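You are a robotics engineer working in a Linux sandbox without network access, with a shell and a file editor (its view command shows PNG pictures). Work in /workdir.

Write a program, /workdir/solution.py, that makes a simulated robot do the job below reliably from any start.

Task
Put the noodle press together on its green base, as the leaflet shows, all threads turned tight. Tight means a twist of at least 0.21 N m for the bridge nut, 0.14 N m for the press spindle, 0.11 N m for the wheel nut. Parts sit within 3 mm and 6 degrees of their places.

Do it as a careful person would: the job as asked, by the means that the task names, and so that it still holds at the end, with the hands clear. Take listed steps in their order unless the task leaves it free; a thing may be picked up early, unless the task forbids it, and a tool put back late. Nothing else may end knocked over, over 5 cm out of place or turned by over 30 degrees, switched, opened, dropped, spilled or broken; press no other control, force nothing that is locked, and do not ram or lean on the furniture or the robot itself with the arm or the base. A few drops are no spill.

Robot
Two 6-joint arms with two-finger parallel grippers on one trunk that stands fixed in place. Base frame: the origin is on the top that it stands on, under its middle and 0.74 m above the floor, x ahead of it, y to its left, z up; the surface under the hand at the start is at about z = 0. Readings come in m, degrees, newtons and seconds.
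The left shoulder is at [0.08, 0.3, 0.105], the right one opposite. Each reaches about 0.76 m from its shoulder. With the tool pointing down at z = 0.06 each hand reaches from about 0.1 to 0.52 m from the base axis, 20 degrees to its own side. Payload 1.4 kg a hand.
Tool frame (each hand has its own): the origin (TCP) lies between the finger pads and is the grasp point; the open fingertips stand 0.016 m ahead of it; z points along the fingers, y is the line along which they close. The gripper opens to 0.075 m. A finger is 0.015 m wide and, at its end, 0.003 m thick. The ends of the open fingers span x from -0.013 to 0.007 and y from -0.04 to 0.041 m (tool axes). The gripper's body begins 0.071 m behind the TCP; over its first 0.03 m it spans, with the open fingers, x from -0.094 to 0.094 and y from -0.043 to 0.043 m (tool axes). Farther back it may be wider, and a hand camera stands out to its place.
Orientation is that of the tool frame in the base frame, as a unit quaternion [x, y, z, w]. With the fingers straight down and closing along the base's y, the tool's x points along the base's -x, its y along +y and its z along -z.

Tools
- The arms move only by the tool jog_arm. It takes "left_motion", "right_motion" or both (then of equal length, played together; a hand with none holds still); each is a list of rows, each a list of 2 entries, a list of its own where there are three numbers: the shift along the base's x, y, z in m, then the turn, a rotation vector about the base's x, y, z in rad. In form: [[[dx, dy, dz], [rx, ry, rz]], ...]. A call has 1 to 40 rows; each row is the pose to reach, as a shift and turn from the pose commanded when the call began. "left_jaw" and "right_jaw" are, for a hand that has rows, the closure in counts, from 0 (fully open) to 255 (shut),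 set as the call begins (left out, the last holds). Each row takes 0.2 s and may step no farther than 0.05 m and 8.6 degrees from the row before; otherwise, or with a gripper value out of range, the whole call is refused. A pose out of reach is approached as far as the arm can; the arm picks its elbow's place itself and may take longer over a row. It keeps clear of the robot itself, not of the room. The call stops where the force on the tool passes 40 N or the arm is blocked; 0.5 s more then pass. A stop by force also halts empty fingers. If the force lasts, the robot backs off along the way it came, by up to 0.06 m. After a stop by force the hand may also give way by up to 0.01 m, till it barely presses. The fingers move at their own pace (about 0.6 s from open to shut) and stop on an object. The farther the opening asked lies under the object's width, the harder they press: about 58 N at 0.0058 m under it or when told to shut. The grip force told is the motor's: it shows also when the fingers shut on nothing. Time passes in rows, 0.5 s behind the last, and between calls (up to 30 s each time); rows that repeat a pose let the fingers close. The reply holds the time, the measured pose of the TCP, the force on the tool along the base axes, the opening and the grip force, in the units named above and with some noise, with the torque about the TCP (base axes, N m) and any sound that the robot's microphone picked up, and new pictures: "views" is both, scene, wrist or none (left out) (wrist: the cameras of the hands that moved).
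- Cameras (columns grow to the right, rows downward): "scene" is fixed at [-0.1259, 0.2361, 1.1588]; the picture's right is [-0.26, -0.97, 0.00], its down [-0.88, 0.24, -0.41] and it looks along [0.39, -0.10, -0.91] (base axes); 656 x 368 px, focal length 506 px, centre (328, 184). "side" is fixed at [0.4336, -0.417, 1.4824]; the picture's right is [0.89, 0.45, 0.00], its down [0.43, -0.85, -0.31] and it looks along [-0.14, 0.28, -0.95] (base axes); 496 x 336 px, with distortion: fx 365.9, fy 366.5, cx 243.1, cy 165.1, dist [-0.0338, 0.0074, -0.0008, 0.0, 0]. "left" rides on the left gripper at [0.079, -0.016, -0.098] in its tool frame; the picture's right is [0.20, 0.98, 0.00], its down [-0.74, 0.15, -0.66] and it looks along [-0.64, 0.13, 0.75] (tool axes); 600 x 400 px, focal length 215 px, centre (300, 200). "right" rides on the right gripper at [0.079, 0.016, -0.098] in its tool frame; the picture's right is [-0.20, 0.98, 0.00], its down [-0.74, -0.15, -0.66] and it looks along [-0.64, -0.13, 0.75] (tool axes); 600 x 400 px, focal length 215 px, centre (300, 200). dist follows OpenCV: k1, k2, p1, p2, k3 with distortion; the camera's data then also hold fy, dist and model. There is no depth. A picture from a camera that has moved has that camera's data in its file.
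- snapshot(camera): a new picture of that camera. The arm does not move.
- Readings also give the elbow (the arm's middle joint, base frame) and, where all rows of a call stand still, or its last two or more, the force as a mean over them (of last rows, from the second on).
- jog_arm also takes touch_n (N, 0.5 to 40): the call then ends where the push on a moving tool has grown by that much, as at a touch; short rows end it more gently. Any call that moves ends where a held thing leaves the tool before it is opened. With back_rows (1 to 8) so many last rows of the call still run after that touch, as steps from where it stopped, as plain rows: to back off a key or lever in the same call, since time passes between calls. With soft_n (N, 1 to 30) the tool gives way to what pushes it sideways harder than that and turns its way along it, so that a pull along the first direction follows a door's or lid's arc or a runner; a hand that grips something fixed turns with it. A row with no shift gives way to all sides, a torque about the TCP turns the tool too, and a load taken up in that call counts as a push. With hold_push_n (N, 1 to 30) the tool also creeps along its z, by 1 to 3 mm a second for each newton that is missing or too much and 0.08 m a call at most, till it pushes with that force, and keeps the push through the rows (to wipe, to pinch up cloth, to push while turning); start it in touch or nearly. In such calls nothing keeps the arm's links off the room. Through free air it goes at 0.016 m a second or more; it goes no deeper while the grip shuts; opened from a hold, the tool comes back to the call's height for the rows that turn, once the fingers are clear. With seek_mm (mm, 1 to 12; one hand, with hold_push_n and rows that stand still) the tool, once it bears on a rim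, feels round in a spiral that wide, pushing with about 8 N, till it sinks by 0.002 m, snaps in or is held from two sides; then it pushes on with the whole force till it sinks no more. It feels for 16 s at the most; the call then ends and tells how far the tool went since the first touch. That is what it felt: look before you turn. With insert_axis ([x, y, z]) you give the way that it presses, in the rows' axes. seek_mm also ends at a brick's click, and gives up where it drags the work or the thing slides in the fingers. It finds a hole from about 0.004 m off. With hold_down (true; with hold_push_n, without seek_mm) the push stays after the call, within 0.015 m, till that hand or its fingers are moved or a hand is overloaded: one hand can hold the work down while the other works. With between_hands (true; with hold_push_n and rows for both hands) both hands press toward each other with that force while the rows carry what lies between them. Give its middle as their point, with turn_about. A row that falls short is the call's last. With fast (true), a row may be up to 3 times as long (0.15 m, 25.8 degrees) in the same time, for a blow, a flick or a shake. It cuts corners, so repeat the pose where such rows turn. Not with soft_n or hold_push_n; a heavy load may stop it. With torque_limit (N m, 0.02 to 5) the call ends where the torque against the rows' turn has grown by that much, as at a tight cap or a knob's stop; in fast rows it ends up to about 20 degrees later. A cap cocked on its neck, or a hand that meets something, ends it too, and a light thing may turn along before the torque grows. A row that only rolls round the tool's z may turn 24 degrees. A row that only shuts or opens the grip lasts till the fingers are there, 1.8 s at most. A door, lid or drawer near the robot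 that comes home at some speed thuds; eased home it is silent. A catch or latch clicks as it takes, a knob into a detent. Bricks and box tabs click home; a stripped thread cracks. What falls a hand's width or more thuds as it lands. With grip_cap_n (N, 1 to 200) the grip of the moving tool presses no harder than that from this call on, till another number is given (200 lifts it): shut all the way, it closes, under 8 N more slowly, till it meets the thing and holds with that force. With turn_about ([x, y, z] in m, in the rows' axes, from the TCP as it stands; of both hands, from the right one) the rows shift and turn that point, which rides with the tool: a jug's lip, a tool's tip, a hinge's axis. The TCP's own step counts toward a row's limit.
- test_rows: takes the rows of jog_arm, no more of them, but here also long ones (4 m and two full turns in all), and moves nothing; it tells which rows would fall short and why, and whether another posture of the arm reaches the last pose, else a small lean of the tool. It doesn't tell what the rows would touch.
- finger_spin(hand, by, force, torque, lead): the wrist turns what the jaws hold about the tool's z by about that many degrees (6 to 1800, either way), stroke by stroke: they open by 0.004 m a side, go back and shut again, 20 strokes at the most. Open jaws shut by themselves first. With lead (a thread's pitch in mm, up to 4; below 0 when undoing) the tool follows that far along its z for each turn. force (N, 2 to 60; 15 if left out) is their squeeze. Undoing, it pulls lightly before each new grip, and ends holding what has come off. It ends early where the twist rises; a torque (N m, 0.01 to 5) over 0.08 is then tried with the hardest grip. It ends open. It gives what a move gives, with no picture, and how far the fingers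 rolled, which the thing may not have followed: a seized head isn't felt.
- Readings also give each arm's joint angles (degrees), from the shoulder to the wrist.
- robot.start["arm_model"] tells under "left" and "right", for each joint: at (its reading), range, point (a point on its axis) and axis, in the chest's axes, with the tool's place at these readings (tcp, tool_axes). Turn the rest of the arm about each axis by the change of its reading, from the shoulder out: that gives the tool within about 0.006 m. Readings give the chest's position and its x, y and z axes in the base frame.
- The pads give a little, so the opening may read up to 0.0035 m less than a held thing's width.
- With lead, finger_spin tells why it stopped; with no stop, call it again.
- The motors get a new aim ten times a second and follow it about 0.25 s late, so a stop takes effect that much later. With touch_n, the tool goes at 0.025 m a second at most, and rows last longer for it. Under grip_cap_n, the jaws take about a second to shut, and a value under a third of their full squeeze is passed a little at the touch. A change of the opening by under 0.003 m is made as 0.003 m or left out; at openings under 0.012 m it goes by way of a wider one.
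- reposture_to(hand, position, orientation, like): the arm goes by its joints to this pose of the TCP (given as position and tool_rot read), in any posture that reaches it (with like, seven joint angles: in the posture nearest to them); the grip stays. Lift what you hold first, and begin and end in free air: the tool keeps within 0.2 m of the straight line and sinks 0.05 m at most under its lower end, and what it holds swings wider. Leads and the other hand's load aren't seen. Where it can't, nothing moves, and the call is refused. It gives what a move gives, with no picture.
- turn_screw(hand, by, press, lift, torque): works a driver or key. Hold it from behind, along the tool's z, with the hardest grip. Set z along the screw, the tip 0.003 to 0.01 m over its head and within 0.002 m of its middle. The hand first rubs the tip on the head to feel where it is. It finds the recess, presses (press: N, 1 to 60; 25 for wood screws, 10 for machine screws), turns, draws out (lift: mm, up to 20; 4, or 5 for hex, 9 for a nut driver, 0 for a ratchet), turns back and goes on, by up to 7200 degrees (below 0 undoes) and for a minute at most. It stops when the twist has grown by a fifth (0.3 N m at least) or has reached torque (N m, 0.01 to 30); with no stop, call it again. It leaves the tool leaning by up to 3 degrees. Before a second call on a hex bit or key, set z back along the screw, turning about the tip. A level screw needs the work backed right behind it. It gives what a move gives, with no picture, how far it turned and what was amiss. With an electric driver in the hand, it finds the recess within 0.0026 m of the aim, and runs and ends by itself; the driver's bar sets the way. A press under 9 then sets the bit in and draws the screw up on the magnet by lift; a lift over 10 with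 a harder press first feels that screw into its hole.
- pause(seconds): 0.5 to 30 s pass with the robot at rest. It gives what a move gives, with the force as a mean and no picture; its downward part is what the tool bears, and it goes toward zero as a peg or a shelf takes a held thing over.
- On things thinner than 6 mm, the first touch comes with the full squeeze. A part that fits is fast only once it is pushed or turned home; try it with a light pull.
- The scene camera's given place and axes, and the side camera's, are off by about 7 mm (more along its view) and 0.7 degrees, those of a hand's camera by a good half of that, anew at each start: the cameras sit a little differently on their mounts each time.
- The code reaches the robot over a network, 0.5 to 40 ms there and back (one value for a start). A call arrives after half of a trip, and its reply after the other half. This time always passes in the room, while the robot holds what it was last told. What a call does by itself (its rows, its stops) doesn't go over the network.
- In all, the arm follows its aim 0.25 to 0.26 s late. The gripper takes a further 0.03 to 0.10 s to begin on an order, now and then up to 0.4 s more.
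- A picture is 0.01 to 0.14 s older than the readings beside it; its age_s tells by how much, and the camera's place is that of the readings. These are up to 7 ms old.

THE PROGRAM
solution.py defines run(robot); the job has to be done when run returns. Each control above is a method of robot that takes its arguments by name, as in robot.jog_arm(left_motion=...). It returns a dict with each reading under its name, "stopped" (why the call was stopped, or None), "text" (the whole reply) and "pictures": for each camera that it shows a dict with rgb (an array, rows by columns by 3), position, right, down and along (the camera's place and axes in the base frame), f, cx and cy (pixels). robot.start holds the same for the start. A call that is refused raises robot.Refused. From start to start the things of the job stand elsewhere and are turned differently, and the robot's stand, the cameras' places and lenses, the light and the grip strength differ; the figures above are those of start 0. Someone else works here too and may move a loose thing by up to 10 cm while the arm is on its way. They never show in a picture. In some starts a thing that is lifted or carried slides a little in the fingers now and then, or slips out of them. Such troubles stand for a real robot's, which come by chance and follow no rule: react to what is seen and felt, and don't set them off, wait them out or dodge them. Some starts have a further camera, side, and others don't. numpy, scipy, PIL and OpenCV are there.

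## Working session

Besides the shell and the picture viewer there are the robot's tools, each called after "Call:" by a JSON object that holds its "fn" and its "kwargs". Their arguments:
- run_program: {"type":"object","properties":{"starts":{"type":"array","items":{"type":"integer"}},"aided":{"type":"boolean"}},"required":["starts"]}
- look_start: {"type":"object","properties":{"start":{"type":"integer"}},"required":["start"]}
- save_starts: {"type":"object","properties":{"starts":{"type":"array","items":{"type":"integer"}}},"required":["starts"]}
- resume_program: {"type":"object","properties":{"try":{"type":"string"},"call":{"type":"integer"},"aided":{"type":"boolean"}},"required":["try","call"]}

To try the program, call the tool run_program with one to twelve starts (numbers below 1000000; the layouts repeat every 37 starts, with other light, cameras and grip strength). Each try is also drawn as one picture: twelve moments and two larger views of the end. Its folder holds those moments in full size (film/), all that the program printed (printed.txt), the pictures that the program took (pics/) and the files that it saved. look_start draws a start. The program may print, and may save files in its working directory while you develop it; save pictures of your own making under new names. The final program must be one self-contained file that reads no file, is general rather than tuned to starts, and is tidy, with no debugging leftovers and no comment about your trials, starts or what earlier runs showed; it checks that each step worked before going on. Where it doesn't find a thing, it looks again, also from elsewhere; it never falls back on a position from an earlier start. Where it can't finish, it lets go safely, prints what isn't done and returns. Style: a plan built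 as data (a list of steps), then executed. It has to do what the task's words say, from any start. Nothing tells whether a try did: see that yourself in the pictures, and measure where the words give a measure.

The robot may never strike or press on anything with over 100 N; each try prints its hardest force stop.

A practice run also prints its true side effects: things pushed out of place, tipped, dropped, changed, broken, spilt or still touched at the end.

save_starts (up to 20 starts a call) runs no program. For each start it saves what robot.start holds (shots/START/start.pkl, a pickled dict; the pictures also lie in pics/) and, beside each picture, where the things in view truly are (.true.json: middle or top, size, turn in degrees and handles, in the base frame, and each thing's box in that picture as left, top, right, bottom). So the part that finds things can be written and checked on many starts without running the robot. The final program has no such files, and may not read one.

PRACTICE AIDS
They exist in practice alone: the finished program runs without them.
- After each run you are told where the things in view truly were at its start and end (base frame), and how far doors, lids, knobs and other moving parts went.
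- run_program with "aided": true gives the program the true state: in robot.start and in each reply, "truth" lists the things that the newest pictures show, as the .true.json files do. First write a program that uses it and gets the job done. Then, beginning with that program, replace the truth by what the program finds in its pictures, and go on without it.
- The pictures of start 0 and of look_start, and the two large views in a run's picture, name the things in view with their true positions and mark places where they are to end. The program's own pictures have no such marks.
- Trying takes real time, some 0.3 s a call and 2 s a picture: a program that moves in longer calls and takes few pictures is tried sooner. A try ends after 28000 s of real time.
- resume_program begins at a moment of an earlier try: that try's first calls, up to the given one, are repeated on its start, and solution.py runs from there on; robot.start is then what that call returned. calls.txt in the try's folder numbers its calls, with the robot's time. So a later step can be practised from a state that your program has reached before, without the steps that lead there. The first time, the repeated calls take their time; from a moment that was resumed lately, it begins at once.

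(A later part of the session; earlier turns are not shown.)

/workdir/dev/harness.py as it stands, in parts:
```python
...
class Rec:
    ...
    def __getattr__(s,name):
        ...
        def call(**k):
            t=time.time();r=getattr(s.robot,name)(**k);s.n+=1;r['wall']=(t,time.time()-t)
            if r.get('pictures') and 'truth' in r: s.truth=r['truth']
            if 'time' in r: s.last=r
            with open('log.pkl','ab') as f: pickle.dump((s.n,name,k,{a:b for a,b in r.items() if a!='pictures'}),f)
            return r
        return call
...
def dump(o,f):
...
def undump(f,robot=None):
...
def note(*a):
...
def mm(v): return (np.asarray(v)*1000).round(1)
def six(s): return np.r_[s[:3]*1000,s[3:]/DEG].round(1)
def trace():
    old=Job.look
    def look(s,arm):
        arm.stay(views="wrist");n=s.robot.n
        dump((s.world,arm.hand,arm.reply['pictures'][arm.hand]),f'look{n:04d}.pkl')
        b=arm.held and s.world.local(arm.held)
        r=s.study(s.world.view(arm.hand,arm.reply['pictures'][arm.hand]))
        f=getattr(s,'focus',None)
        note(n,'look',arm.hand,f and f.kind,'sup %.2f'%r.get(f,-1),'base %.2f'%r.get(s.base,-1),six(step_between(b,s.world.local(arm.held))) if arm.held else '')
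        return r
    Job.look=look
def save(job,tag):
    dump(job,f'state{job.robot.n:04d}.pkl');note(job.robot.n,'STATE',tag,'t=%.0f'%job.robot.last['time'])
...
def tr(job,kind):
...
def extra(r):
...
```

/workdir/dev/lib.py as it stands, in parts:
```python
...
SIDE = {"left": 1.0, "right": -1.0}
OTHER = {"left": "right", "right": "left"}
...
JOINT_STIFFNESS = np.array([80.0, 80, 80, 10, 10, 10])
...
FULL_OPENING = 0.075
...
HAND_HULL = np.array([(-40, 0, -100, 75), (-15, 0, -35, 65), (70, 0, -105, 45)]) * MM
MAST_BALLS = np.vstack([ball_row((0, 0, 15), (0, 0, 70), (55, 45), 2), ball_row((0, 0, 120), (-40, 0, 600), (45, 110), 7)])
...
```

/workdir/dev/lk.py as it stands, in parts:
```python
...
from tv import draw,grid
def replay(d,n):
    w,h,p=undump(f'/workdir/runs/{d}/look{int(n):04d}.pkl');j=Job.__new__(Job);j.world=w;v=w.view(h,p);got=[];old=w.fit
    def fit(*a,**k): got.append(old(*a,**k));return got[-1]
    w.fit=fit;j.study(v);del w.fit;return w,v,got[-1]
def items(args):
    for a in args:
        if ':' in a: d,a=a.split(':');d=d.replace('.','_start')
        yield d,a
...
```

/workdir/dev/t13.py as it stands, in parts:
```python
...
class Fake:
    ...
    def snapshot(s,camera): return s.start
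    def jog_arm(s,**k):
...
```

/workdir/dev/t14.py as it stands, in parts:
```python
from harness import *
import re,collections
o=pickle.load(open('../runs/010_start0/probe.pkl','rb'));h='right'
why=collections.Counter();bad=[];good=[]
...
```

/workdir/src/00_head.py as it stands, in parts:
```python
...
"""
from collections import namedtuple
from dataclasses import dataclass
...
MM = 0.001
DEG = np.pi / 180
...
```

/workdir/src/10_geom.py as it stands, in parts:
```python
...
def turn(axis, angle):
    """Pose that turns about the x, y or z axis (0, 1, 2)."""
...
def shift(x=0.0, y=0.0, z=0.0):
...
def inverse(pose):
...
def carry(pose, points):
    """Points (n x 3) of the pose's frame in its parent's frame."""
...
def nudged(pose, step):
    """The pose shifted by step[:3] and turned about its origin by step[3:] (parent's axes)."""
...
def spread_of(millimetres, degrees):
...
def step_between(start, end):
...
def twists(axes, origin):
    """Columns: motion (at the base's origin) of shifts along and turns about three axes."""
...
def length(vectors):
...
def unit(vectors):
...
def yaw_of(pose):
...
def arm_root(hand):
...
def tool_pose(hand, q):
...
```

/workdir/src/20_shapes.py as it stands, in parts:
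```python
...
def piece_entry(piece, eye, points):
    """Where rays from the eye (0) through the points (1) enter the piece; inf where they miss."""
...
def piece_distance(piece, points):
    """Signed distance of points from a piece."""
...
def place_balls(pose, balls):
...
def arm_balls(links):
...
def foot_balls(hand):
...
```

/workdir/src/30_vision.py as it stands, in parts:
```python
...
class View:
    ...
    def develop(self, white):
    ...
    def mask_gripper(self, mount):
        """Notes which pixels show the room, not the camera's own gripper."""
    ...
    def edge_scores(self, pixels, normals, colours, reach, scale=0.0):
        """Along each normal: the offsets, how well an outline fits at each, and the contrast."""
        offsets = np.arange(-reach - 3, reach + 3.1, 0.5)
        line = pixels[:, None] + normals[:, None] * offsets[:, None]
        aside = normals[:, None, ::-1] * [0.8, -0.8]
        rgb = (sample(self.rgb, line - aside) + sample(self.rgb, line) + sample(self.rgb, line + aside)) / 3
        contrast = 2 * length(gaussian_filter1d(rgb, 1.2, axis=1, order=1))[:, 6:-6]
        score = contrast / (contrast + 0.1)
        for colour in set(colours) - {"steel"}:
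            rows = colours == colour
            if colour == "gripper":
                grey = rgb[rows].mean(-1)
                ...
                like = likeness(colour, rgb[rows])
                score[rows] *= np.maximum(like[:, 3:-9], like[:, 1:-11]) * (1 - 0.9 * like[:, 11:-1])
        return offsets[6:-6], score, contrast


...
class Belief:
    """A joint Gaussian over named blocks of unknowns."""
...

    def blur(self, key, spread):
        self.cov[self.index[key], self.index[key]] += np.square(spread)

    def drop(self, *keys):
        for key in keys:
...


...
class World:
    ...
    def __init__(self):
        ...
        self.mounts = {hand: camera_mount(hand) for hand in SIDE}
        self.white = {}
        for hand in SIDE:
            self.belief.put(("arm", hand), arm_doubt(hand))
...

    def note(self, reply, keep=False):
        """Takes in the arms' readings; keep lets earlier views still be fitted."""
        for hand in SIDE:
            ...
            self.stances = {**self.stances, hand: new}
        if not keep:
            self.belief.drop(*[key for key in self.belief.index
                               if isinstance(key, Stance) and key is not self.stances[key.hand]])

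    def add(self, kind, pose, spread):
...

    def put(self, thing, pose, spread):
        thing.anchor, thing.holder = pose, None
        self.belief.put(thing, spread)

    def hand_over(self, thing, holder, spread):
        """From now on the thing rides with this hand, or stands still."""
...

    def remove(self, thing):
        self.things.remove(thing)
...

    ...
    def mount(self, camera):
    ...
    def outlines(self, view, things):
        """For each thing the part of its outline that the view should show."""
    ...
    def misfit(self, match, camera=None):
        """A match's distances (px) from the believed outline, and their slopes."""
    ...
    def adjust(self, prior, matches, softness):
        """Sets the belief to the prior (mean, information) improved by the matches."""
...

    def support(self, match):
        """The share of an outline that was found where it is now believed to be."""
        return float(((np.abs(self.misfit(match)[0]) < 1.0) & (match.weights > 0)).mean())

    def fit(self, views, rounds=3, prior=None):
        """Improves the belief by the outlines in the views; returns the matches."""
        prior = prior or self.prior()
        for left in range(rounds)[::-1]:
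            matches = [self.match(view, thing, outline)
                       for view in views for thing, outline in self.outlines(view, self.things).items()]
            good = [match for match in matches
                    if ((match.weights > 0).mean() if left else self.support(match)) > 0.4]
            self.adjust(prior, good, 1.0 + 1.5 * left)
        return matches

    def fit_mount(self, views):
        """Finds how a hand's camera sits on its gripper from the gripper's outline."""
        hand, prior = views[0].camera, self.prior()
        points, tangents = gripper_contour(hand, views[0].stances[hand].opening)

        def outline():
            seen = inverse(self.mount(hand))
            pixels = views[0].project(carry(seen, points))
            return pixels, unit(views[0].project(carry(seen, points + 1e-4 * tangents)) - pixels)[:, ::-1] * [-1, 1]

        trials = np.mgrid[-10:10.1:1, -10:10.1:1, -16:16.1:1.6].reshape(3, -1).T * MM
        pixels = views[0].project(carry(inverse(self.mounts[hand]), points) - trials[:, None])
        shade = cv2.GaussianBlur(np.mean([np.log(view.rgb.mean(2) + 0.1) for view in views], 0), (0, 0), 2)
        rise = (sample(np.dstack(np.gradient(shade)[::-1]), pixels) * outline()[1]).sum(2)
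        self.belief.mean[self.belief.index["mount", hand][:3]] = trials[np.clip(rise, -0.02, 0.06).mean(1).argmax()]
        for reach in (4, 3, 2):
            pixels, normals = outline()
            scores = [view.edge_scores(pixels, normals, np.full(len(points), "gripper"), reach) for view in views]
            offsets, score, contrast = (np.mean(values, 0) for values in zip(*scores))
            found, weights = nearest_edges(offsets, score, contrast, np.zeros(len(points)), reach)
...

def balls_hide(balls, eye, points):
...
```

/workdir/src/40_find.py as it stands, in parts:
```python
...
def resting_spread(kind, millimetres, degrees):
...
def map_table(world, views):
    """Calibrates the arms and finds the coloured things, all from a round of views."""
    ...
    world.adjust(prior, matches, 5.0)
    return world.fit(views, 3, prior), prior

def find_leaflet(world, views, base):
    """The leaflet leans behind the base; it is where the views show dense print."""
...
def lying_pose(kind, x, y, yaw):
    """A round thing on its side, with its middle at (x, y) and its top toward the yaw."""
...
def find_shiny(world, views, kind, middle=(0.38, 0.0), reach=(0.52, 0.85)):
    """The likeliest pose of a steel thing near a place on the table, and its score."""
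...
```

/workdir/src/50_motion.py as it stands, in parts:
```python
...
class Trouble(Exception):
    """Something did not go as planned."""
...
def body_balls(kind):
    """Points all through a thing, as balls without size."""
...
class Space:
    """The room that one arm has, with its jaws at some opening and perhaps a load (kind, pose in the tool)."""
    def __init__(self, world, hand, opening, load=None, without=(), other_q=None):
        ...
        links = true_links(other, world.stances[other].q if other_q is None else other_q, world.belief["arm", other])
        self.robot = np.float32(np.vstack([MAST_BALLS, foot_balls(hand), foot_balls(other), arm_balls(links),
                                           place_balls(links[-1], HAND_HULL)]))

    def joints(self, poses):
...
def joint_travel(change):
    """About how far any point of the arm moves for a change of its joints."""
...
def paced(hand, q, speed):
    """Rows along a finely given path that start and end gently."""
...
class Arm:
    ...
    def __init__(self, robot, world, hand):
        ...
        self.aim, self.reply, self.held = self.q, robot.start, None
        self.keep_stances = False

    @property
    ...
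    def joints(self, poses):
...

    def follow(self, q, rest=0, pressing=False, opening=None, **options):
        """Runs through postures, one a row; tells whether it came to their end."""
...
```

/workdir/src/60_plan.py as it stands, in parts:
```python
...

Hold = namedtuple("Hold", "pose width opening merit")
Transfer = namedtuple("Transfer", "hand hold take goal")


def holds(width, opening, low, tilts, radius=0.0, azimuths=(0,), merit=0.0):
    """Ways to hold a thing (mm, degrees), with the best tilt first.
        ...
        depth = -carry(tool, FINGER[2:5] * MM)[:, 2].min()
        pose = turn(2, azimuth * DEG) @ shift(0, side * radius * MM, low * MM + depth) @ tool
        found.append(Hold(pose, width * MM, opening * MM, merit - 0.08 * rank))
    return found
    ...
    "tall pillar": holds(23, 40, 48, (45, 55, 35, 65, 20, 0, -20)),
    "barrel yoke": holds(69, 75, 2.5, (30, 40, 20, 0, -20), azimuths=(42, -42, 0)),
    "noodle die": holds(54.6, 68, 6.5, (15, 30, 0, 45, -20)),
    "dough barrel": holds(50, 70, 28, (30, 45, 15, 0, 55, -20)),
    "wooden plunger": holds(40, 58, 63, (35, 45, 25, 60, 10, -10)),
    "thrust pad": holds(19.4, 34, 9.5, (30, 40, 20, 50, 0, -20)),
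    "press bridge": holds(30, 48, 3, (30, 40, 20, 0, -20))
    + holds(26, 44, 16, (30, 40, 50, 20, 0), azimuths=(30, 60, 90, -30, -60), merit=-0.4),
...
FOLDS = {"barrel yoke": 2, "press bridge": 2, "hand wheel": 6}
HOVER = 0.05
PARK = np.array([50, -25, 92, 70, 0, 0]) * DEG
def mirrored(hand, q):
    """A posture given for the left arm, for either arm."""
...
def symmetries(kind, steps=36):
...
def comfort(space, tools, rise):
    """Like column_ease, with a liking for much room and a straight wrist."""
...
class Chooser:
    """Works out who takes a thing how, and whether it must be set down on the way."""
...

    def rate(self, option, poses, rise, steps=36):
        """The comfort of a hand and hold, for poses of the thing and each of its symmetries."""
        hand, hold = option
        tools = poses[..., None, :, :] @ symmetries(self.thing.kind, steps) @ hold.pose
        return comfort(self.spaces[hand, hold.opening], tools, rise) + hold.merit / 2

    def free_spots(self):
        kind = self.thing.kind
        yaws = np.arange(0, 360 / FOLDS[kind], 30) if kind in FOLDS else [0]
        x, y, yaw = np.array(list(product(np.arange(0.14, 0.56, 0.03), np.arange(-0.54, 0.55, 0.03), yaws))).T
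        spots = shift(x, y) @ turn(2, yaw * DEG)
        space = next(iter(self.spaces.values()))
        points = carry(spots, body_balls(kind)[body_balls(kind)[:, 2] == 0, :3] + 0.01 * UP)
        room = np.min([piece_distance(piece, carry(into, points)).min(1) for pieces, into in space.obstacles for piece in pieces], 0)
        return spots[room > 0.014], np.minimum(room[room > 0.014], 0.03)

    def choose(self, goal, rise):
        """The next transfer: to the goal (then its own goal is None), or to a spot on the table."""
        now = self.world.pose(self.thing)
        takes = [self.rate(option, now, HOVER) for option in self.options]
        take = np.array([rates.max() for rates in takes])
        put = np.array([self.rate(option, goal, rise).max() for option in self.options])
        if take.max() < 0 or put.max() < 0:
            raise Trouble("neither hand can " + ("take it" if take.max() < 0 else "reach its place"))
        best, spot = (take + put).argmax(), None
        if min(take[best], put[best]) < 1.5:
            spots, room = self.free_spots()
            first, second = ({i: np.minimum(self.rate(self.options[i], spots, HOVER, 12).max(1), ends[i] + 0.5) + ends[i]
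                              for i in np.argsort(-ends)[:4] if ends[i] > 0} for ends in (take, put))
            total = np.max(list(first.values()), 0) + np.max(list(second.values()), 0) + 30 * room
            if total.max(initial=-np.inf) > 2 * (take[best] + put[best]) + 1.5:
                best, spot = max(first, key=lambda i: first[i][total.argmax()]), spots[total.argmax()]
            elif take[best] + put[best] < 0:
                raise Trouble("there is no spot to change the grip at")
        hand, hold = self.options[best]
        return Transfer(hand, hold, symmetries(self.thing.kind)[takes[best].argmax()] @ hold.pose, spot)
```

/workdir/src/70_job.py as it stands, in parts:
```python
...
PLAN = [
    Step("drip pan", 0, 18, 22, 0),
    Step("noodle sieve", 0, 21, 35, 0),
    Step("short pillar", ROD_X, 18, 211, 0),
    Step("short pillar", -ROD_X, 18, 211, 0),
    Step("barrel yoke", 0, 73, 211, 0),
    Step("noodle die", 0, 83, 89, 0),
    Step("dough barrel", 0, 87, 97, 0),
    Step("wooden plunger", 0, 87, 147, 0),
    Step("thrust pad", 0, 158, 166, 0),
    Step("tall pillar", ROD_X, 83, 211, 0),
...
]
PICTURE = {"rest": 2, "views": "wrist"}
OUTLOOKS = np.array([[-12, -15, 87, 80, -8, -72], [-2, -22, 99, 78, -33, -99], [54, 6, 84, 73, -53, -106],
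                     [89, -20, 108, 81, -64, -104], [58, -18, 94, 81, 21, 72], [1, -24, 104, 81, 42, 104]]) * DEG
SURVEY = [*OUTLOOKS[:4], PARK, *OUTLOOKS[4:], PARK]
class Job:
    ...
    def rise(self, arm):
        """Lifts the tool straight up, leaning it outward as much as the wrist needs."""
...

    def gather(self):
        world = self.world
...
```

```bash
cd /workdir; d=$(ls -d runs/* | tail -1); echo $d; grep -v STATE $d/notes.txt | cut -c1-190
```

```text
runs/012_start0
choose bridge nut right 42 False 0.1
24 look right bridge nut sup 1.00 base -1.00 
26 look right bridge nut sup 1.00 base -1.00 
28 look right bridge nut sup 0.96 base -1.00 
32 look right bridge nut sup 0.58 base -1.00 [ 0.2  0.2  0.1  0.5  1.1 -0.5]
width 0.027 [([0.562, -0.225, 0.01], 0, [0.0, 0.02]), ([0.298, -0.339, 0.053], 1, [0.043, 0.063])]
34 look right bridge nut sup 0.95 base 0.74 [-0.6 -0.2  4.9 -1.5  6.4  2.3]
36 look right bridge nut sup 0.97 base 0.75 [-0.3 -0.4  0.6 -0.4  0.3 -0.5]
range 60 -55
39 look right bridge nut sup 0.95 base 0.78 [ 0.2  0.  -0.1 -0.   0.  -0.4]
42 over [ 0.3  0.5 17.4] 60.1 [0.6, 0.1, -0.9] [0.0, 0.01, -0.02] 0.0268 57.7  107.5 0.6 
43 down [-0.2 -0.8 11.2] 60.0 [1.9, 0.8, 2.3] [-0.03, 0.07, 0.0] 0.0268 58.2  108.8 1.2 
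44 turned [-3.7  3.  11.1] -54.5 [-1.8, -4.5, -0.7] [0.0, -0.03, 0.01] 0.0268 58.4  113.3 5.5 [(0.208, -96.0, 9)]
50 shut [-0.1 -1.4  8.7] 59.8 [-0.8, -0.1, -0.3] [0.04, 0.01, 0.02] 0.0 34.6  124.0 1.0 
51 turned [-5.7  7.  -3.4] -54.4 [-1.3, -3.9, -3.0] [0.02, -0.01, 0.0] 0.0 34.4  128.5 3.1 []
57 shut [-0.9  0.8  9.8] 60.0 [-1.1, 0.1, 0.0] [0.01, 0.0, -0.01] 0.0 0.1  140.8 1.1 
58 turned [-6.2  6.4 -2.5] -54.4 [-0.9, -2.1, -1.5] [0.05, 0.02, 0.0] 0.0 0.5  145.4 3.1 []
64 shut [-2.2 -0.4  9.4] 59.9 [-1.1, 0.4, -0.5] [-0.01, -0.04, 0.0] 0.0 22.1  157.1 1.1 
65 turned [-1.9  1.1  9.5] -54.9 [-0.8, -4.0, -2.8] [0.01, 0.01, 0.02] 0.0 22.7  161.6 2.1 []
70 shut [ 0.5 -1.5  9.2] 60.2 [-0.6, -0.3, -0.1] [0.0, 0.03, -0.02] 0.0 32.3  171.1 1.1 
71 turned [-2.2 -0.6  9.3] -54.7 [0.1, -1.4, -0.1] [0.05, -0.01, 0.01] 0.0 32.1  175.6 2.1 []
76 shut [ 0.7 -0.8  9.1] 60.2 [0.2, 0.3, 0.4] [-0.03, -0.01, 0.03] 0.0 32.9  185.0 1.1 
77 turned [-0.5 -0.9 11.3] -54.3 [-0.5, -2.9, -1.8] [0.04, -0.02, 0.0] 0.0 32.6  189.5 2.1 []
82 shut [ 0.2 -0.9  9.2] 60.1 [0.4, -0.2, -1.1] [0.02, 0.01, 0.03] 0.0 32.8  198.9 1.3 
83 turned [-0.6 -0.2  9. ] -54.7 [0.1, -2.0, -1.3] [-0.02, 0.01, 0.03] 0.0 32.6  203.5 2.1 []
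87 shut [ 0.5 -0.   9.7] 59.9 [-2.9, -0.1, -2.7] [-0.02, -0.02, 0.0] 0.0 22.6  212.2 1.2 
88 turned [-1.8 -0.4  9.8] -54.8 [-0.3, -1.7, -0.8] [0.03, 0.0, 0.0] 0.0 23.0  216.7 2.2 []
92 shut [ 0.4  0.2 10. ] 60.0 [-0.6, 0.2, 1.3] [0.01, 0.0, 0.01] 0.0 32.8  225.6 1.3 
93 turned [ 0.1 -1.3 10.4] -54.6 [-0.2, -2.7, -1.7] [0.01, -0.01, 0.03] 0.0 33.0  230.1 2.3 []
99 shut [ 0.2  0.1 10.5] 60.1 [-0.9, -0.8, -0.7] [0.03, 0.0, -0.02] 0.0 0.5  240.3 1.3 
100 turned [-1.8  1.4 13.5] -55.0 [-1.1, -3.2, -3.4] [0.03, 0.03, 0.01] 0.0 0.6  244.9 2.4 []
105 shut [-0.1 -1.  11.3] 60.1 [-0.7, 0.4, -1.5] [0.04, 0.01, -0.01] 0.0 33.7  254.5 1.5 
106 turned [-1.1  0.  10.6] -54.7 [0.1, -2.0, -0.8] [-0.02, 0.0, 0.03] 0.0 32.9  259.0 2.5 []
111 shut [ 0.5 -0.3 10.6] 60.3 [0.4, 0.4, -0.4] [0.0, -0.01, -0.01] 0.0 31.8  268.9 1.2 
112 turned [-2.  -0.6 11.4] -54.5 [0.6, -2.0, -1.8] [0.01, 0.0, 0.0] 0.0 32.3  273.4 2.3 []
118 shut [0.  0.  9.7] 60.1 [-1.2, 0.6, -0.1] [0.03, -0.01, 0.01] 0.0 33.4  283.9 1.3 
119 turned [-0.6  1.4  9.2] -55.1 [-0.1, -1.6, -0.9] [0.06, -0.01, 0.07] 0.0 33.4  288.4 2.8 []
124 shut [ 0.7 -1.3  9.6] 60.3 [1.4, -0.2, 1.6] [0.0, -0.01, 0.02] 0.0 33.5  298.0 1.6 
125 turned [-0.9 -0.8 10.2] -54.4 [0.0, -2.4, -1.2] [0.04, -0.01, 0.01] 0.0 32.7  302.6 2.6 []
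130 shut [ 0.5 -0.4  9.8] 60.5 [-2.0, 0.4, -1.3] [-0.01, 0.0, -0.02] 0.0 31.7  312.0 1.4 
```

```bash
cd /workdir; export OMP_NUM_THREADS=1; C=240,180,360,280 python dev/lk.py 3 5 012.0:28 32 34 39 011.0:269 && cp v/a.png v/b.png; ls runs/012_start0/pics/*png | tail -15 | head -2; python - <<'E'
import cv2,glob,numpy as np
f=sorted(glob.glob('/workdir/runs/012_start0/pics/*png'))[-14]
a=cv2.imread('/workdir/v/b.png');b=cv2.resize(cv2.imread(f)[::-1,::-1][180:280,240:360],None,fx=3,fy=3,interpolation=cv2.INTER_CUBIC);a[:,-360:]=b;cv2.imwrite('/workdir/v/a.png',a)
E
```

```text
runs/012_start0/pics/053_right.png
runs/012_start0/pics/058_right.png
```

View /workdir/v/a.png

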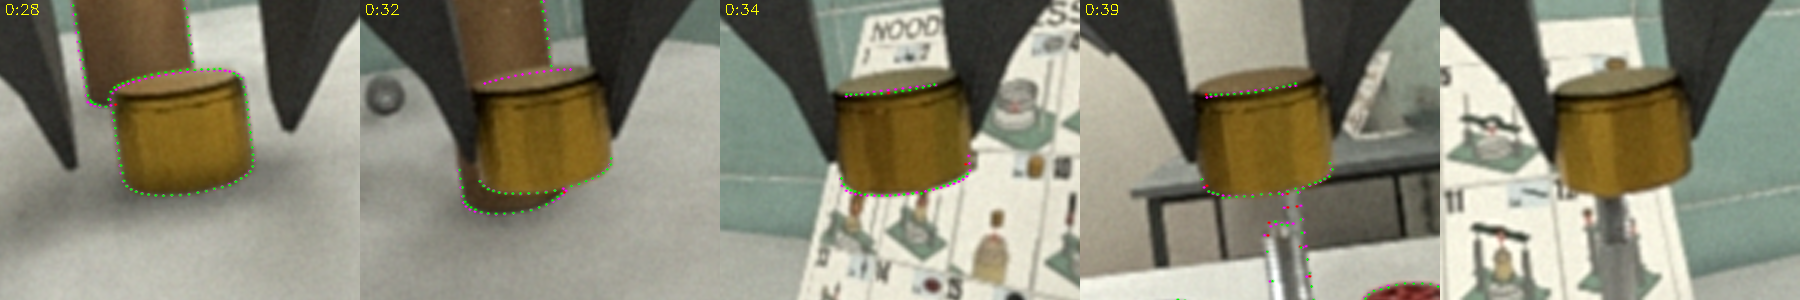

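```bash
cd /workdir; python - <<'E'
s=open('src/30_vision.py').read()
s=s.replace("score[rows] *= np.maximum(like[:, 3:-9], like[:, 1:-11]) * (1 - 0.9 * like[:, 11:-1])",
"score[rows] *= (0.55 + 0.45 * np.maximum(like[:, 3:-9], like[:, 1:-11])) * (1 - 0.8 * like[:, 11:-1])")
s=s.replace('''    def drop(self, *keys):''','''    def observe(self, slope, miss, spread):
        """Takes in that some quantities, which now exceed their measured values by miss, move by this slope."""
        shared = slope @ self.cov
        gain = np.linalg.solve(shared @ slope.T + np.diag(np.square(spread * np.ones(len(miss)))), shared).T
        self.mean, self.cov = self.mean - gain @ miss, self.cov - gain @ shared

    def copy(self):
        twin = Belief()
        twin.index, twin.mean, twin.cov = dict(self.index), self.mean.copy(), self.cov.copy()
        return twin

    def drop(self, *keys):''')
s=s.replace('''    def put(self, thing, pose, spread):
        thing.anchor, thing.holder = pose, None
''','''    def put(self, thing, pose, spread, holder=None):
        thing.anchor, thing.holder = pose, holder
''')
s=s.replace('''    def remove(self, thing):''','''    def pinch(self, thing, points):
        """Takes in that these points of a held thing lie midway between the pads."""
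        pose, slope = self.local(thing), np.zeros((len(points), len(self.belief.mean)))
        placed, across = carry(pose, points), np.tile([0.0, 1, 0], (len(points), 1))
        slope[:, self.belief.index[thing]] = np.c_[across, np.cross(placed - pose[:3, 3], across)]
        self.belief.observe(slope, placed[:, 1], 0.3 * MM)

    def loosen(self, thing, spread, pivot=None):
        """Allows for a small unseen motion of the thing, about its origin or a pivot (in its parent's frame)."""
        mix = twists(np.eye(3), np.zeros(3) if pivot is None else pivot - self.local(thing)[:3, 3])
        self.belief.cov[np.ix_(self.belief.index[thing], self.belief.index[thing])] += mix * spread**2 @ mix.T

    def remove(self, thing):''')
s=s.replace('''    def blur(self, key, spread):
        self.cov[self.index[key], self.index[key]] += np.square(spread)

''','')
a=s.index("    def support(self");b=s.index("    def fit_mount")
s=s[:a]+'''    def support(self, match):
        """How well (0 to 1) an outline was found where it is now believed to be."""
        return float(((np.abs(self.misfit(match)[0]) < 1.0) * np.sqrt(match.weights)).mean())

    def supports(self, matches):
        """For each thing that showed well enough to tell, its support over all views."""
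        sums = {}
        for match in matches:
            sums[match.thing] = sums.get(match.thing, 0) + len(match.points) * np.array([self.support(match), 1])
        return {thing: found / count for thing, (found, count) in sums.items() if count >= 12}

    def fit(self, views, things=None, prior=None, rounds=3):
        """Improves the belief by the outlines in the views; returns the matches."""
        prior = prior or self.prior()
        for left in range(rounds)[::-1]:
            matches = [self.match(view, thing, outline)
                       for view in views for thing, outline in self.outlines(view, things or self.things).items()]
            good = [match for match in matches if (np.sqrt(match.weights).mean() if left else self.support(match)) > 0.35]
            self.adjust(prior, good, 1.0 + 1.0 * left)
        return matches

    def try_poses(self, views, thing, poses, spread, to_beat):
        """Puts the thing at the pose (in its parent's frame) that fits the views best, if one beats that support."""
        before, best = self.belief, (to_beat, self.belief, thing.anchor)
        for pose in poses:
            self.belief = before.copy()
            self.put(thing, pose, spread, thing.holder)
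            support = self.supports(self.fit(views, [thing])).get(thing, 0)
            if support > best[0]:
                best = support, self.belief, pose
        _, self.belief, thing.anchor = best
        return self.belief is not before

'''+s[b:]
open('src/30_vision.py','w').write(s)
s=open('src/40_find.py').read()
s=s.replace("world.fit(views, 3, prior), prior","world.fit(views, prior=prior), prior")
open('src/40_find.py','w').write(s)

s=open('src/50_motion.py').read()
s=s.replace('''        self.robot = np.float32(np.vstack([MAST_BALLS, foot_balls(hand), foot_balls(other), arm_balls(links),
                                           place_balls(links[-1], HAND_HULL)]))''','''        moving = np.concatenate([arm_balls(links), place_balls(links[-1], HAND_HULL)], -2).reshape(-1, 4)
        self.robot = np.float32(np.vstack([MAST_BALLS, foot_balls(hand), foot_balls(other), moving]))''')
a=s.index("    def follow(self")
s=s[:a]+'''    def strain(self, q, push):
        """How far beyond each posture the soft joints must aim for the tool to push down with that force."""
        slopes = [(tool_pose(self.hand, q + step) - tool_pose(self.hand, q))[:, 2, 3] for step in np.eye(6) * 1e-4]
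        return -push * 1e4 * np.transpose(slopes) / JOINT_STIFFNESS

    def follow(self, q, pressing=False, push=0.0, opening=None, **options):
        """Runs through postures, one a row; tells whether it came to their end."""
        if opening is not None:
            options[self.hand + "_jaw"] = int(np.clip(round(255 * (1 - opening / FULL_OPENING)), 0, 255))
        q = q + self.strain(q, push) if push else q
        while len(q):
            rows = step_between(tool_pose(self.hand, self.aim), tool_pose(self.hand, q[:40]))
            count = np.r_[length(rows[:, 3:]) > 140 * DEG, True].argmax()
            options[self.hand + "_motion"] = rows[:count].reshape(-1, 2, 3).tolist()
            self.reply = self.robot.jog_arm(**options)
            self.world.note(self.reply)
            whole = not self.reply["stopped"] and "out of reach" not in self.reply["text"]
            self.aim, q = q[count - 1] if pressing and whole else self.q, q[count:]
            if not whole:
                return False
        return True

    def glide(self, pose, speed=0.6, **options):
        """Moves the tool in a straight line."""
        start = self.aimed_pose
        q = self.joints(nudged(start, np.linspace(0, 1, 30)[:, None] * step_between(start, pose)))
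        return self.follow(paced(self.hand, q, speed), **options)

    def nudge(self, offset, speed=0.35):
        """Shifts the aim of a tool that may be touching something."""
        return self.glide(shift(*offset) @ self.aimed_pose, speed, pressing=True)

    def travel(self, goal, **options):
        """Moves to a posture round whatever is in the way."""
        way = self.space().way(self.aim, goal)
        rows = [paced(self.hand, np.linspace(first, last, 40), 0.8 if self.held else 1.0) for first, last in zip(way, way[1:])]
        if not self.follow(np.vstack(rows), **options):
            raise Trouble("the arm was stopped on its way")

    def settle(self, pose, within=0.7 * MM, tries=4):
        """Makes up for the joints' friction till the tool is at the pose."""
        for _ in range(tries):
            miss = step_between(self.pose, pose)
            if length(miss[:3] * [1, 1, 0.6]) < within and length(miss[3:]) < 0.7 * DEG:
                break
            self.glide(pose)

    def stay(self, rows=1, **options):
        return self.follow(np.tile(self.aim, (rows, 1)), **{"pressing": True, **options})

    def read(self, name):
        return np.array(self.reply[f"{self.hand}_{name}"])
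'''
s=s.replace("        self.keep_stances = False\n","")
open('src/50_motion.py','w').write(s)
s=open('src/30_vision.py').read()
s=s.replace('''def note(self, reply, keep=False):
        """Takes in the arms' readings; keep lets earlier views still be fitted."""''','''def note(self, reply):
        """Takes in the arms' readings.  Earlier stances are forgotten unless a kept view needs them."""''')
s=s.replace('''        if not keep:
            self.belief.drop(*[key for key in self.belief.index
                               if isinstance(key, Stance) and key is not self.stances[key.hand]])
''','''        needed = {stance for owner in [self, *self.kept] for stance in owner.stances.values()}
        self.belief.drop(*[key for key in self.belief.index if isinstance(key, Stance) and key not in needed])
''')
s=s.replace("        self.white = {}\n","        self.white, self.kept = {}, []\n")
open('src/30_vision.py','w').write(s)

s=open('src/60_plan.py').read()
a=s.index("    def free_spots")
s=s[:a]+'''    def free_spots(self):
        """Poses on the table with room round them, and how much."""
        kind = self.thing.kind
        yaws = np.arange(0, 360 / FOLDS.get(kind, 1), 30) if kind in FOLDS or kind in LYING else [0]
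        x, y, yaw = np.array(list(product(np.arange(0.14, 0.56, 0.04), np.arange(-0.56, 0.57, 0.04), yaws))).T
        spots = lying_pose(kind, x, y, yaw * DEG) if kind in LYING else shift(x, y) @ turn(2, yaw * DEG)
        space = next(iter(self.spaces.values()))
        points = carry(spots, body_balls(kind)[::2, :3])
        room = np.min([piece_distance(piece, carry(into, points)).min(1) for pieces, into in space.obstacles for piece in pieces], 0)
        return spots[room > 0.014], np.minimum(room[room > 0.014], 0.03)

    def choose(self, goal, rise, turning, allowed):
        """The next transfer: to the goal (then its own goal is None), or to a spot on the table."""
        now, spins = self.world.pose(self.thing), symmetries(self.thing.kind)
        takes = np.array([self.rate(option, now, HOVER) for option in self.options])
        puts = np.array([self.rate(option, goal, rise) for option in self.options])
        stroke = (np.array([self.rate(option, goal, rise, spins=symmetries(None)) for option in self.options]) > 0).sum(1) * 10
        put = puts.max(1) + (np.where(stroke >= 70, (stroke - 110) / 60, -np.inf) if turning else 0)
        spots, room = self.free_spots()
        at_spots = lru_cache(None)(lambda i: self.rate(self.options[i], spots, HOVER, symmetries(self.thing.kind, 12)).max(1))
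        while takes.max() > 0 and put.max() > 0:
            take = takes.max(1)
            best, spot = (take + put).argmax(), None
            if min(take[best], put[best]) < 1.5:
                first, second = ({i: np.minimum(at_spots(i), ends[i] + 0.5) + ends[i] for i in self.leaders(ends)} for ends in (take, put))
                total = np.max(list(first.values()), 0) + np.max(list(second.values()), 0) + 30 * room
                if total.max(initial=-np.inf) > 2 * (take[best] + put[best]) + 1.5:
                    best, spot = max(first, key=lambda i: first[i][total.argmax()]), spots[total.argmax()]
                elif take[best] + put[best] < 0:
                    raise Trouble("there is no spot to change the grip at")
            (hand, hold), spin = self.options[best], takes[best].argmax()
            if allowed(hand, hold, now @ spins[spin] @ hold.pose):
                return Transfer(hand, hold, spins[spin], spot)
            takes[best, spin] = -np.inf
        raise Trouble("neither hand can " + ("take it" if put.max() > 0 else "reach its place"))

    def leaders(self, rates):
        """The three best options of each hand."""
        ranked = [i for i in np.argsort(-rates) if rates[i] > 0]
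        return [i for hand in SIDE for i in [i for i in ranked if self.options[i][0] == hand][:3]]


@lru_cache(None)
def stock_postures():
    low, high = np.array([[-100, -60, 35, -30, -72, -110], [130, 50, 150, 82, 72, 110]]) * DEG
    return np.random.default_rng(0).uniform(low, high, (30000, 6))


def viewpoint(world, space, point, elevation, across=None):
    """A posture from which a hand's camera sees the point well, if possible across a direction."""
    q = mirrored(space.hand, stock_postures())
    cameras = tool_pose(space.hand, q + space.error[:6]) @ world.mount(space.hand)
    seen, back = carry(inverse(cameras), point[None])[:, 0], cameras[:, :3, 3] - point
    merit = -10 * np.maximum(length(back), 0.18) - 2.5 * np.abs(np.arcsin(unit(back)[:, 2]) - elevation)
    merit -= 0.6 * joint_travel(q - world.stances[space.hand].q)
    if across is not None:
        merit += 2.5 * np.abs(np.cross(unit(back * [1, 1, 0]), unit(across * [1, 1, 0]))[:, 2])
    framed = (np.abs(seen[:, 0]) < 0.85 * seen[:, 2]) & (np.abs(seen[:, 1] + 0.5 * seen[:, 2]) < 0.2 * seen[:, 2])
    ranked = np.flatnonzero(framed)[np.argsort(-merit[framed])]
    ranked = ranked[space.room(q[ranked]) > 0.03][:60]
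    if not len(ranked):
        raise Trouble("there is no place to look from")
    targets = point + np.array(list(product((-0.012, 0.012), (-0.012, 0.012), (0, 0.02))))
    for i in ranked:
        eye = cameras[i, :3, 3]
        hidden = balls_hide(space.robot, eye, targets + 0.06 * unit(back[i]))
        for pieces, into in space.obstacles:
            local = carry(into, np.vstack([eye, targets + 0.04 * unit(back[i])]))
            hidden |= np.any([piece_entry(piece, local[0], local[1:]) < 1 for piece in pieces], 0)
        merit[i] -= 4 * hidden.mean()
    return q[ranked[merit[ranked].argmax()]]
'''
s=s.replace('"hand hold take goal"','"hand hold spin goal"')
s=s.replace('''def rate(self, option, poses, rise, steps=36):''','''def rate(self, option, poses, rise, spins=None):''').replace("@ symmetries(self.thing.kind, steps) @","@ (symmetries(self.thing.kind) if spins is None else spins) @")
s=s.replace("HOVER = 0.05","LYING = {\"press spindle\"}\nHOVER = 0.05")
s=s.replace('"pose width opening merit"','"pose width opening merit pinched"')
s=s.replace("azimuths=(0,), merit=0.0)","azimuths=(0,), merit=0.0, flat=False)")
s=s.replace('''        pose = turn(2, azimuth * DEG) @ shift(0, side * radius * MM, low * MM + depth) @ tool
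        found.append(Hold(pose, width * MM, opening * MM, merit - 0.08 * rank))''','''        middle = turn(2, azimuth * DEG) @ shift(0, side * radius * MM, low * MM + depth)
        pinched = carry(middle, np.array([(0, 0, 1), (0, 0, -1), (1, 0, 0), (-1, 0, 0)][:4 if flat or radius else 2]) * 8 * MM)
        found.append(Hold(middle @ tool, width * MM, opening * MM, merit - 0.08 * rank, pinched))''')
s=s.replace("holds(30, 48, 3, (30, 40, 20, 0, -20))","holds(30, 48, 3, (30, 40, 20, 0, -20), flat=True)")
s=s.replace('holds(69, 75, 2.5,','holds(67, 75, 2.5,').replace('holds(50, 70, 28,','holds(53, 72, 28,')
open('src/60_plan.py','w').write(s)

s=open('src/70_job.py').read()
s=s[:s.index("    def gather(self)")]
s=s.replace('PICTURE = {"rest": 2, "views": "wrist"}\n','').replace('"dough barrel", 0, 87','"dough barrel", 0, 86').replace('"wooden plunger", 0, 87, 147','"wooden plunger", 0, 86, 146').replace('158, 166','158, 165')
s+='''    def pictures(self, *arms):
        """New views from the cameras of these arms."""
        reply = self.robot.jog_arm(views="wrist", **{arm.hand + "_motion": [[[0, 0, 0], [0, 0, 0]]] for arm in arms})
        self.world.note(reply)
        return [self.world.view(arm.hand, reply["pictures"][arm.hand]) for arm in arms]

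    def overviews(self):
        return [self.world.view(camera, self.robot.snapshot(camera=camera)["pictures"][camera])
                for camera in self.robot.start["pictures"] if camera not in SIDE]

    def gather(self):
        """Adds views of the whole table to the kept ones."""
        for hand, postures in (("left", [PARK]), ("right", SURVEY), ("left", SURVEY)):
            for q in postures:
                self.arms[hand].travel(mirrored(hand, q))
                if q is not PARK:
                    self.world.kept += self.pictures(self.arms[hand])
        self.world.kept += self.overviews()

    def survey(self):
        world = self.world
        world.kept = [world.view(camera, picture) for camera, picture in self.robot.start["pictures"].items()]
        for arm in self.arms.values():
            self.rise(arm)
        self.gather()
        map_table(world, world.kept)
        self.base = next(thing for thing in world.things if thing.kind == "base")
        find_leaflet(world, world.kept, self.base)
        for kind in ("noodle sieve", "drip pan", "press spindle"):
            world.add(kind, find_shiny(world, world.kept, kind)[0], resting_spread(kind, 2, 5))
        world.kept = []

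    def seat_pose(self, step):
        return self.world.pose(self.base) @ shift(step.x * MM, 0, step.seat * MM)

    def look(self, *arms):
        """Fits the world to new pictures from these arms; gives each seen thing's support."""
        return self.study(self.pictures(*arms))

    def study(self, views):
        world = self.world
        for thing in world.things:
            if thing.holder:
                world.loosen(thing, spread_of([0.3, 0.1, 0.3], 0.4), np.zeros(3))
            else:
                world.loosen(thing, resting_spread(thing.kind, 0.3, 0.1))
        supports = world.supports(world.fit(views))
        for thing in world.things:
            if thing.holder and supports.get(thing, 1) < 0.7:
                down = -world.tool(thing.holder)[2, :3]
                slid = [shift(*down * drop) @ turn(1, angle * DEG) @ world.local(thing) for drop in (0, 0.006) for angle in (0, -12, 12)]
                if world.try_poses(views, thing, slid, spread_of([2.5, 1, 2.5], [2, 4, 2]), supports[thing] + 0.12):
                    supports = world.supports(world.fit(views))
        return supports

    def park(self, arm):
        if joint_travel(arm.q - mirrored(arm.hand, PARK)) > 0.03:
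            arm.travel(mirrored(arm.hand, PARK))

    def allowed(self, hand, hold, pose):
        """Whether the robot's own guard lets the tool take the pose."""
        arm = self.arms[hand]
        if min(length(pose[:2, 3] - arm_root(side)[:2]) for side in SIDE) > 0.27 and pose[0, 3] > 0.2:
            return True
        rows = step_between(tool_pose(hand, arm.aim), tool_pose(hand, np.linspace(arm.aim, arm.joints(shift(z=-0.004) @ pose), 40)))
        return not re.search(r"40 \\(row", self.robot.test_rows(**{hand + "_motion": rows.reshape(-1, 2, 3).tolist()})["text"])

    def pick(self, thing, transfer):
        world, arm, hold = self.world, self.arms[transfer.hand], transfer.hold

        def above(height):
            return shift(z=height) @ world.pose(thing) @ transfer.spin @ hold.pose

        self.park(self.arms[OTHER[arm.hand]])
        arm.stay(opening=hold.opening)
        arm.travel(arm.joints(above(HOVER)))
        for height in (0.015, 0.0):
            if self.look(arm).get(thing, 0) < 0.3:
                raise Trouble("it isn't where it was")
            arm.glide(above(height))
        arm.settle(above(0), 1.2 * MM)
        arm.stay(opening=0, grip_cap_n=200)
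        if not -5 * MM < arm.opening - hold.width < 3 * MM:
            raise Trouble("the fingers missed it")
        world.hand_over(thing, arm.hand, spread_of(0.1, 0.1))
        world.loosen(thing, spread_of([0.4, 3, 0.4], [2, 0.7, 2]), np.zeros(3))
        world.pinch(thing, carry(transfer.spin, hold.pinched))
        arm.held = thing
        arm.glide(shift(z=HOVER) @ arm.pose, 0.4)
        self.look(arm)
        return arm

    def bring(self, arm, hold, seat, entry, turning):
        """Carries the held thing to just over its entry, where the other hand watches it."""
        world, thing, watcher = self.world, arm.held, self.arms[OTHER[arm.hand]]
        berth = Berth(world, arm, hold, seat, entry, turning)
        arm.travel(arm.joints(berth.tool(entry + 0.022)))
        passed = arm.joints(berth.tool(np.linspace(0, entry + 0.03, 4)))
        space, mouth = Space(world, watcher.hand, watcher.opening, other_q=passed), (shift(z=entry) @ seat())[:3, 3]
        watcher.travel(viewpoint(world, space, mouth, 20 * DEG, mouth - (arm.pose @ world.mount(arm.hand))[:3, 3]))
        for height in (0.01, 0.004):
            self.look(arm, watcher)
            arm.glide(berth.tool(entry + height))
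        arm.settle(berth.tool(entry + 0.003), 0.9 * MM)
        return berth

    def let_go(self, berth):
        world, arm = self.world, berth.arm
        world.hand_over(arm.held, None, spread_of(1, 1))
        arm.held = None
        arm.glide(arm.pose, opening=berth.hold.opening)
        arm.glide(shift(z=0.02) @ arm.pose, 0.4)
        self.look(*self.arms.values())
        arm.glide(shift(z=berth.entry + 0.01) @ arm.pose, 0.6)


class Berth:
    """A place for the thing in an arm's hand: a seat, which is entered from some height above it."""

    def __init__(self, world, arm, hold, seat, entry, turning):
        self.world, self.arm, self.thing, self.hold, self.seat, self.entry = world, arm, arm.held, hold, seat, entry
        self.yaw, self.last_grip = 0.0, None
        yaws = yaw_of(symmetries(None, 72) if turning else symmetries(self.thing.kind))
        rates = comfort(Space(world, arm.hand, hold.opening), self.tool(0, yaws), entry + 0.022)
        if rates.max() < 0:
            raise Trouble("it can't be set down as it is held")
        self.yaw, free = yaws[rates.argmax()], np.roll(rates > 0, -rates.argmax())
        if turning:
            ahead, behind = free.argmin() - 1, free[::-1].argmin()
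            self.yaw, self.stroke = self.yaw + ahead * 5 * DEG, (ahead + behind) * 5 * DEG

    @property
    def grip(self):
        """The tool's pose in the thing's frame."""
        if self.thing.holder:
            self.last_grip = inverse(self.world.local(self.thing))
        return self.last_grip

    def tool(self, height, yaw=0.0):
        """The tool's pose that has the thing at this height over its seat."""
        seat = self.seat()
        return shift(z=height) @ seat @ turn(2, self.yaw + yaw) @ self.grip

    @property
    def offset(self):
        return (self.arm.pose @ inverse(self.grip) - self.seat())[:3, 3]

    def sink(self, height, within):
        """Lowers the thing toward a height, gently; tells whether it got there."""
        for _ in range(int(max(self.offset[2] - height, 0) / 0.04) + 4):
            if self.offset[2] < height + within:
                return True
            way = self.offset[2] - height
            self.arm.nudge(np.r_[-0.7 * self.offset[:2], -min(way - 0.005, 0.04) if way > 0.016 else -way - 0.5 * MM])
            if self.arm.read("force")[2] > 5.5:
                break
        return self.offset[2] < height + within

    def seek(self):
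        self.arm.stay(hold_push_n=6, seek_mm=5, insert_axis=[0, 0, -1], pressing=False)

    def insert(self):
        for height, within in ((max(self.entry - 0.008, 0), 0.002 + 0.002 * (self.entry > 0.008)), (0, 0.001)):
            if not self.sink(height, within) and self.offset[2] > 0.003:
                self.seek()
                self.sink(height, within)
'''
open('src/70_job.py','w').write(s)
s=open('src/00_head.py').read()
s=s.replace("from collections","import re\nfrom collections")
open('src/00_head.py','w').write(s)

s=open('dev/harness.py').read()
a=s.index("def trace");b=s.index("def save")
s=s[:a]+'''def slim(v):
    import copy
    u=copy.copy(v);u.white=np.float32(v.raw.reshape(-1,3).max(0)/v.rgb.reshape(-1,3).max(0));u.rgb=u.open=None;return u
def fat(w,v):
    v.develop(v.white);v.mask_gripper(w.mount(v.camera) if v.camera in SIDE else None);return v
def dumpviews(s,views,name):
    k=s.world.kept;s.world.kept=[];dump((s,[slim(v) for v in views]),name);s.world.kept=k
def loadviews(f):
    j,V=undump(f);return j,[fat(j.world,v) for v in V]
def trace():
    old=Job.study
    def study(s,views):
        n=s.robot.n;dumpviews(s,views,f'look{n:04d}.pkl');f=getattr(s,'focus',None);b=f and s.world.local(f);A=f and f.anchor
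        r=old(s,views)
        note(n,'look',''.join(v.camera[0] for v in views),f and f.kind,'sup %.2f'%r.get(f,-1),'base %.2f'%r.get(s.base,-1),f and six(step_between(b,s.world.local(f))),'MOVED' if f and A is not f.anchor else '')
        return r
    Job.study=study
    om=lib.map_table
    def mt(w,V):
        j=Job.__new__(Job);j.world=w;dumpviews(j,V,'survey.pkl');return om(w,V)
    lib.map_table=mt
'''+s[b:]
s=s.replace("            if 'time' in r: s.last=r\n","            if 'time' in r: s.last=r\n            if name=='jog_arm' and extra(r) and not r['pictures']: note(s.n,'!!',extra(r)[:200])\n")
open('dev/harness.py','w').write(s)
s=open('dev/lk.py').read()
a=s.index("def replay");b=s.index("def items")
s=s[:a]+'''def replay(d,n):
    j,V=loadviews(f'/workdir/runs/{d}/look{int(n.rstrip("+")):04d}.pkl');w=j.world;v=V[n.count('+')]
    j.study(V);return w,v,[w.match(v,t,o) for t,o in w.outlines(v,w.things).items()]
'''+s[b:]
open('dev/lk.py','w').write(s)
E
cat > dev/exp.py <<'E'
from harness import *
def fetch(job,step):
    w=job.world;turning=bool(step.torque) or step.kind=='hand wheel'
    thing=job.focus=[t for t in w.things if t.kind==step.kind and t not in job.done][0];job.done.append(thing)
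    entry=(step.entry-step.seat)*MM
    while True:
        t=time.time();x=Chooser(w,thing).choose(job.seat_pose(step),entry+0.025,turning,job.allowed)
        note('choose',step.kind,x.hand,round(np.degrees(np.arccos(-x.hold.pose[2,2]))),x.goal is not None,round(time.time()-t,1))
        arm=job.pick(thing,x);note('width',arm.opening);save(job,'picked')
        if x.goal is None:
            job.berth=job.bring(arm,x.hold,Seat(job,step),entry,turning);save(job,'brought');return job.berth
        b=job.bring(arm,x.hold,lambda:x.goal,0,False);b.insert();job.let_go(b)
class Seat:
    def __init__(s,job,step): s.job=job;s.step=step
    def __call__(s): return s.job.seat_pose(s.step)
def steps(job,a,b):
    for step in PLAN[a:b]:
        b=fetch(job,step);b.insert();job.look(*job.arms.values());note('offset',mm(b.offset),b.arm.read('force'))
        if b.offset[2]>0.005: return
        job.let_go(b);note(step.kind,[t for t in tr(job,step.kind) if t[2][0]>0.01],six(step_between(b.seat()@turn(2,yaw_of(inverse(b.seat())@job.world.pose(b.thing))),job.world.pose(b.thing))));save(job,'placed')
    return True
def say(job,b,tag):
    arm=b.arm;r=arm.reply;h=arm.hand;d=step_between(b.tool(0),arm.pose)
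    note(job.robot.n,tag,mm(b.offset),(d[3:]/DEG).round(1),r[h+'_force'],r[h+'_torque'],r[h+'_gripper_width'],r[h+'_finger_force'],[(t['foot_top_z'][0],t['yaw'],t['tilt']) for t in r.get('truth',[]) if t['name']==b.thing.kind and length(t['centre']-b.seat()[:3,3])<0.07] if r['pictures'] else '')
def strokes(job,b,n):
    arm=b.arm;h=arm.hand;note('stroke',b.stroke/DEG)
    b.sink(b.entry-0.008,0.001);say(job,b,'down')
    for i in range(n):
        q=paced(h,arm.joints(b.tool(b.offset[2],np.linspace(0,-b.stroke,40))),0.8)
        ok=arm.follow(np.vstack([q[:1],q]),push=3*(i<2),pressing=True,views='wrist',torque_limit=0.3,grip_cap_n=20);say(job,b,'turned')
        if not ok: save(job,'stopped');arm.stay(3);say(job,b,'after');return
        P=arm.pose;z=b.offset[2]
        if i<2:
            arm.follow(arm.joints(P)[None],push=-3,pressing=True);say(job,b,'pulled')
            if b.offset[2]>z+0.004: return
        arm.glide(P,pressing=True);arm.stay(opening=b.hold.opening,pressing=False)
        arm.follow(paced(h,arm.joints(b.tool(z,np.linspace(-b.stroke,0,40))),1));arm.settle(b.tool(z),1.2*MM,2)
        arm.stay(opening=0,grip_cap_n=20);say(job,b,'shut');save(job,'shut')
        if arm.opening<0.01: return
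E
cat > solution.py <<'E'
import sys; sys.path.insert(0,'/workdir/dev')
from exp import *
@guarded
def run(robot):
    trace();job=Job(Rec(robot));job.survey();job.done=[];save(job,'survey')
    strokes(job,fetch(job,PLAN[13]),14)
E
bash dev/build.sh
```

```text
(no output)
```

Call:
{"fn": "run_program", "kwargs": {"starts": [0], "aided": true}}

```text
start 0: the program ran to its end; ended at 40 s after 19 calls; force stops 0; side effects: none; picture: runs/013_start0/film.png
truly, at the start (base frame, m): drip pan middle [0.304, 0.275, 0.009], turned 25.0 degrees; noodle sieve middle [0.206, 0.447, 0.013], turned -155.0 degrees; barrel yoke middle [0.443, 0.292, 0.008], turned -87.0 degrees; noodle die middle [0.074, -0.165, 0.007], turned -35.0 degrees; dough barrel middle [0.33, -0.222, 0.03], turned 107.0 degrees; wooden plunger middle [0.403, -0.358, 0.04], turned -112.0 degrees; thrust pad middle [0.479, 0.019, 0.009], turned -75.0 degrees; press bridge middle [0.562, 0.441, 0.012], turned 86.0 degrees; short pillar middle [0.238, 0.049, 0.028], turned 26.0 degrees; tall pillar middle [0.404, -0.146, 0.05], turned -67.0 degrees; short pillar middle [0.192, 0.15, 0.028], turned -34.0 degrees; tall pillar middle [0.488, -0.184, 0.05], turned -98.0 degrees; hand wheel middle [0.453, 0.463, 0.006], turned -85.0 degrees; bridge nut middle [0.562, -0.225, 0.01], turned 114.0 degrees; bridge nut middle [0.302, -0.34, 0.01], turned -99.0 degrees; press spindle middle [0.614, -0.33, 0.013], turned -3.0 degrees
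truly, at the end (base frame, m): drip pan middle [0.304, 0.275, 0.009], turned 25.0 degrees; noodle sieve middle [0.206, 0.447, 0.013], turned -155.0 degrees; barrel yoke middle [0.443, 0.292, 0.008], turned -87.0 degrees; noodle die middle [0.074, -0.165, 0.007], turned -35.0 degrees; dough barrel middle [0.33, -0.222, 0.03], turned 107.0 degrees; wooden plunger middle [0.403, -0.358, 0.04], turned -112.0 degrees; thrust pad middle [0.479, 0.019, 0.009], turned -75.0 degrees; press bridge middle [0.562, 0.441, 0.012], turned 86.0 degrees; short pillar middle [0.238, 0.049, 0.028], turned 26.0 degrees; tall pillar middle [0.404, -0.146, 0.05], turned -67.0 degrees; short pillar middle [0.192, 0.15, 0.028], turned -34.0 degrees; tall pillar middle [0.488, -0.184, 0.05], turned -98.0 degrees; hand wheel middle [0.453, 0.463, 0.006], turned -85.0 degrees; bridge nut middle [0.562, -0.225, 0.01], turned 114.0 degrees; bridge nut middle [0.302, -0.34, 0.01], turned -99.0 degrees; press spindle middle [0.614, -0.33, 0.013], turned -3.0 degrees
```

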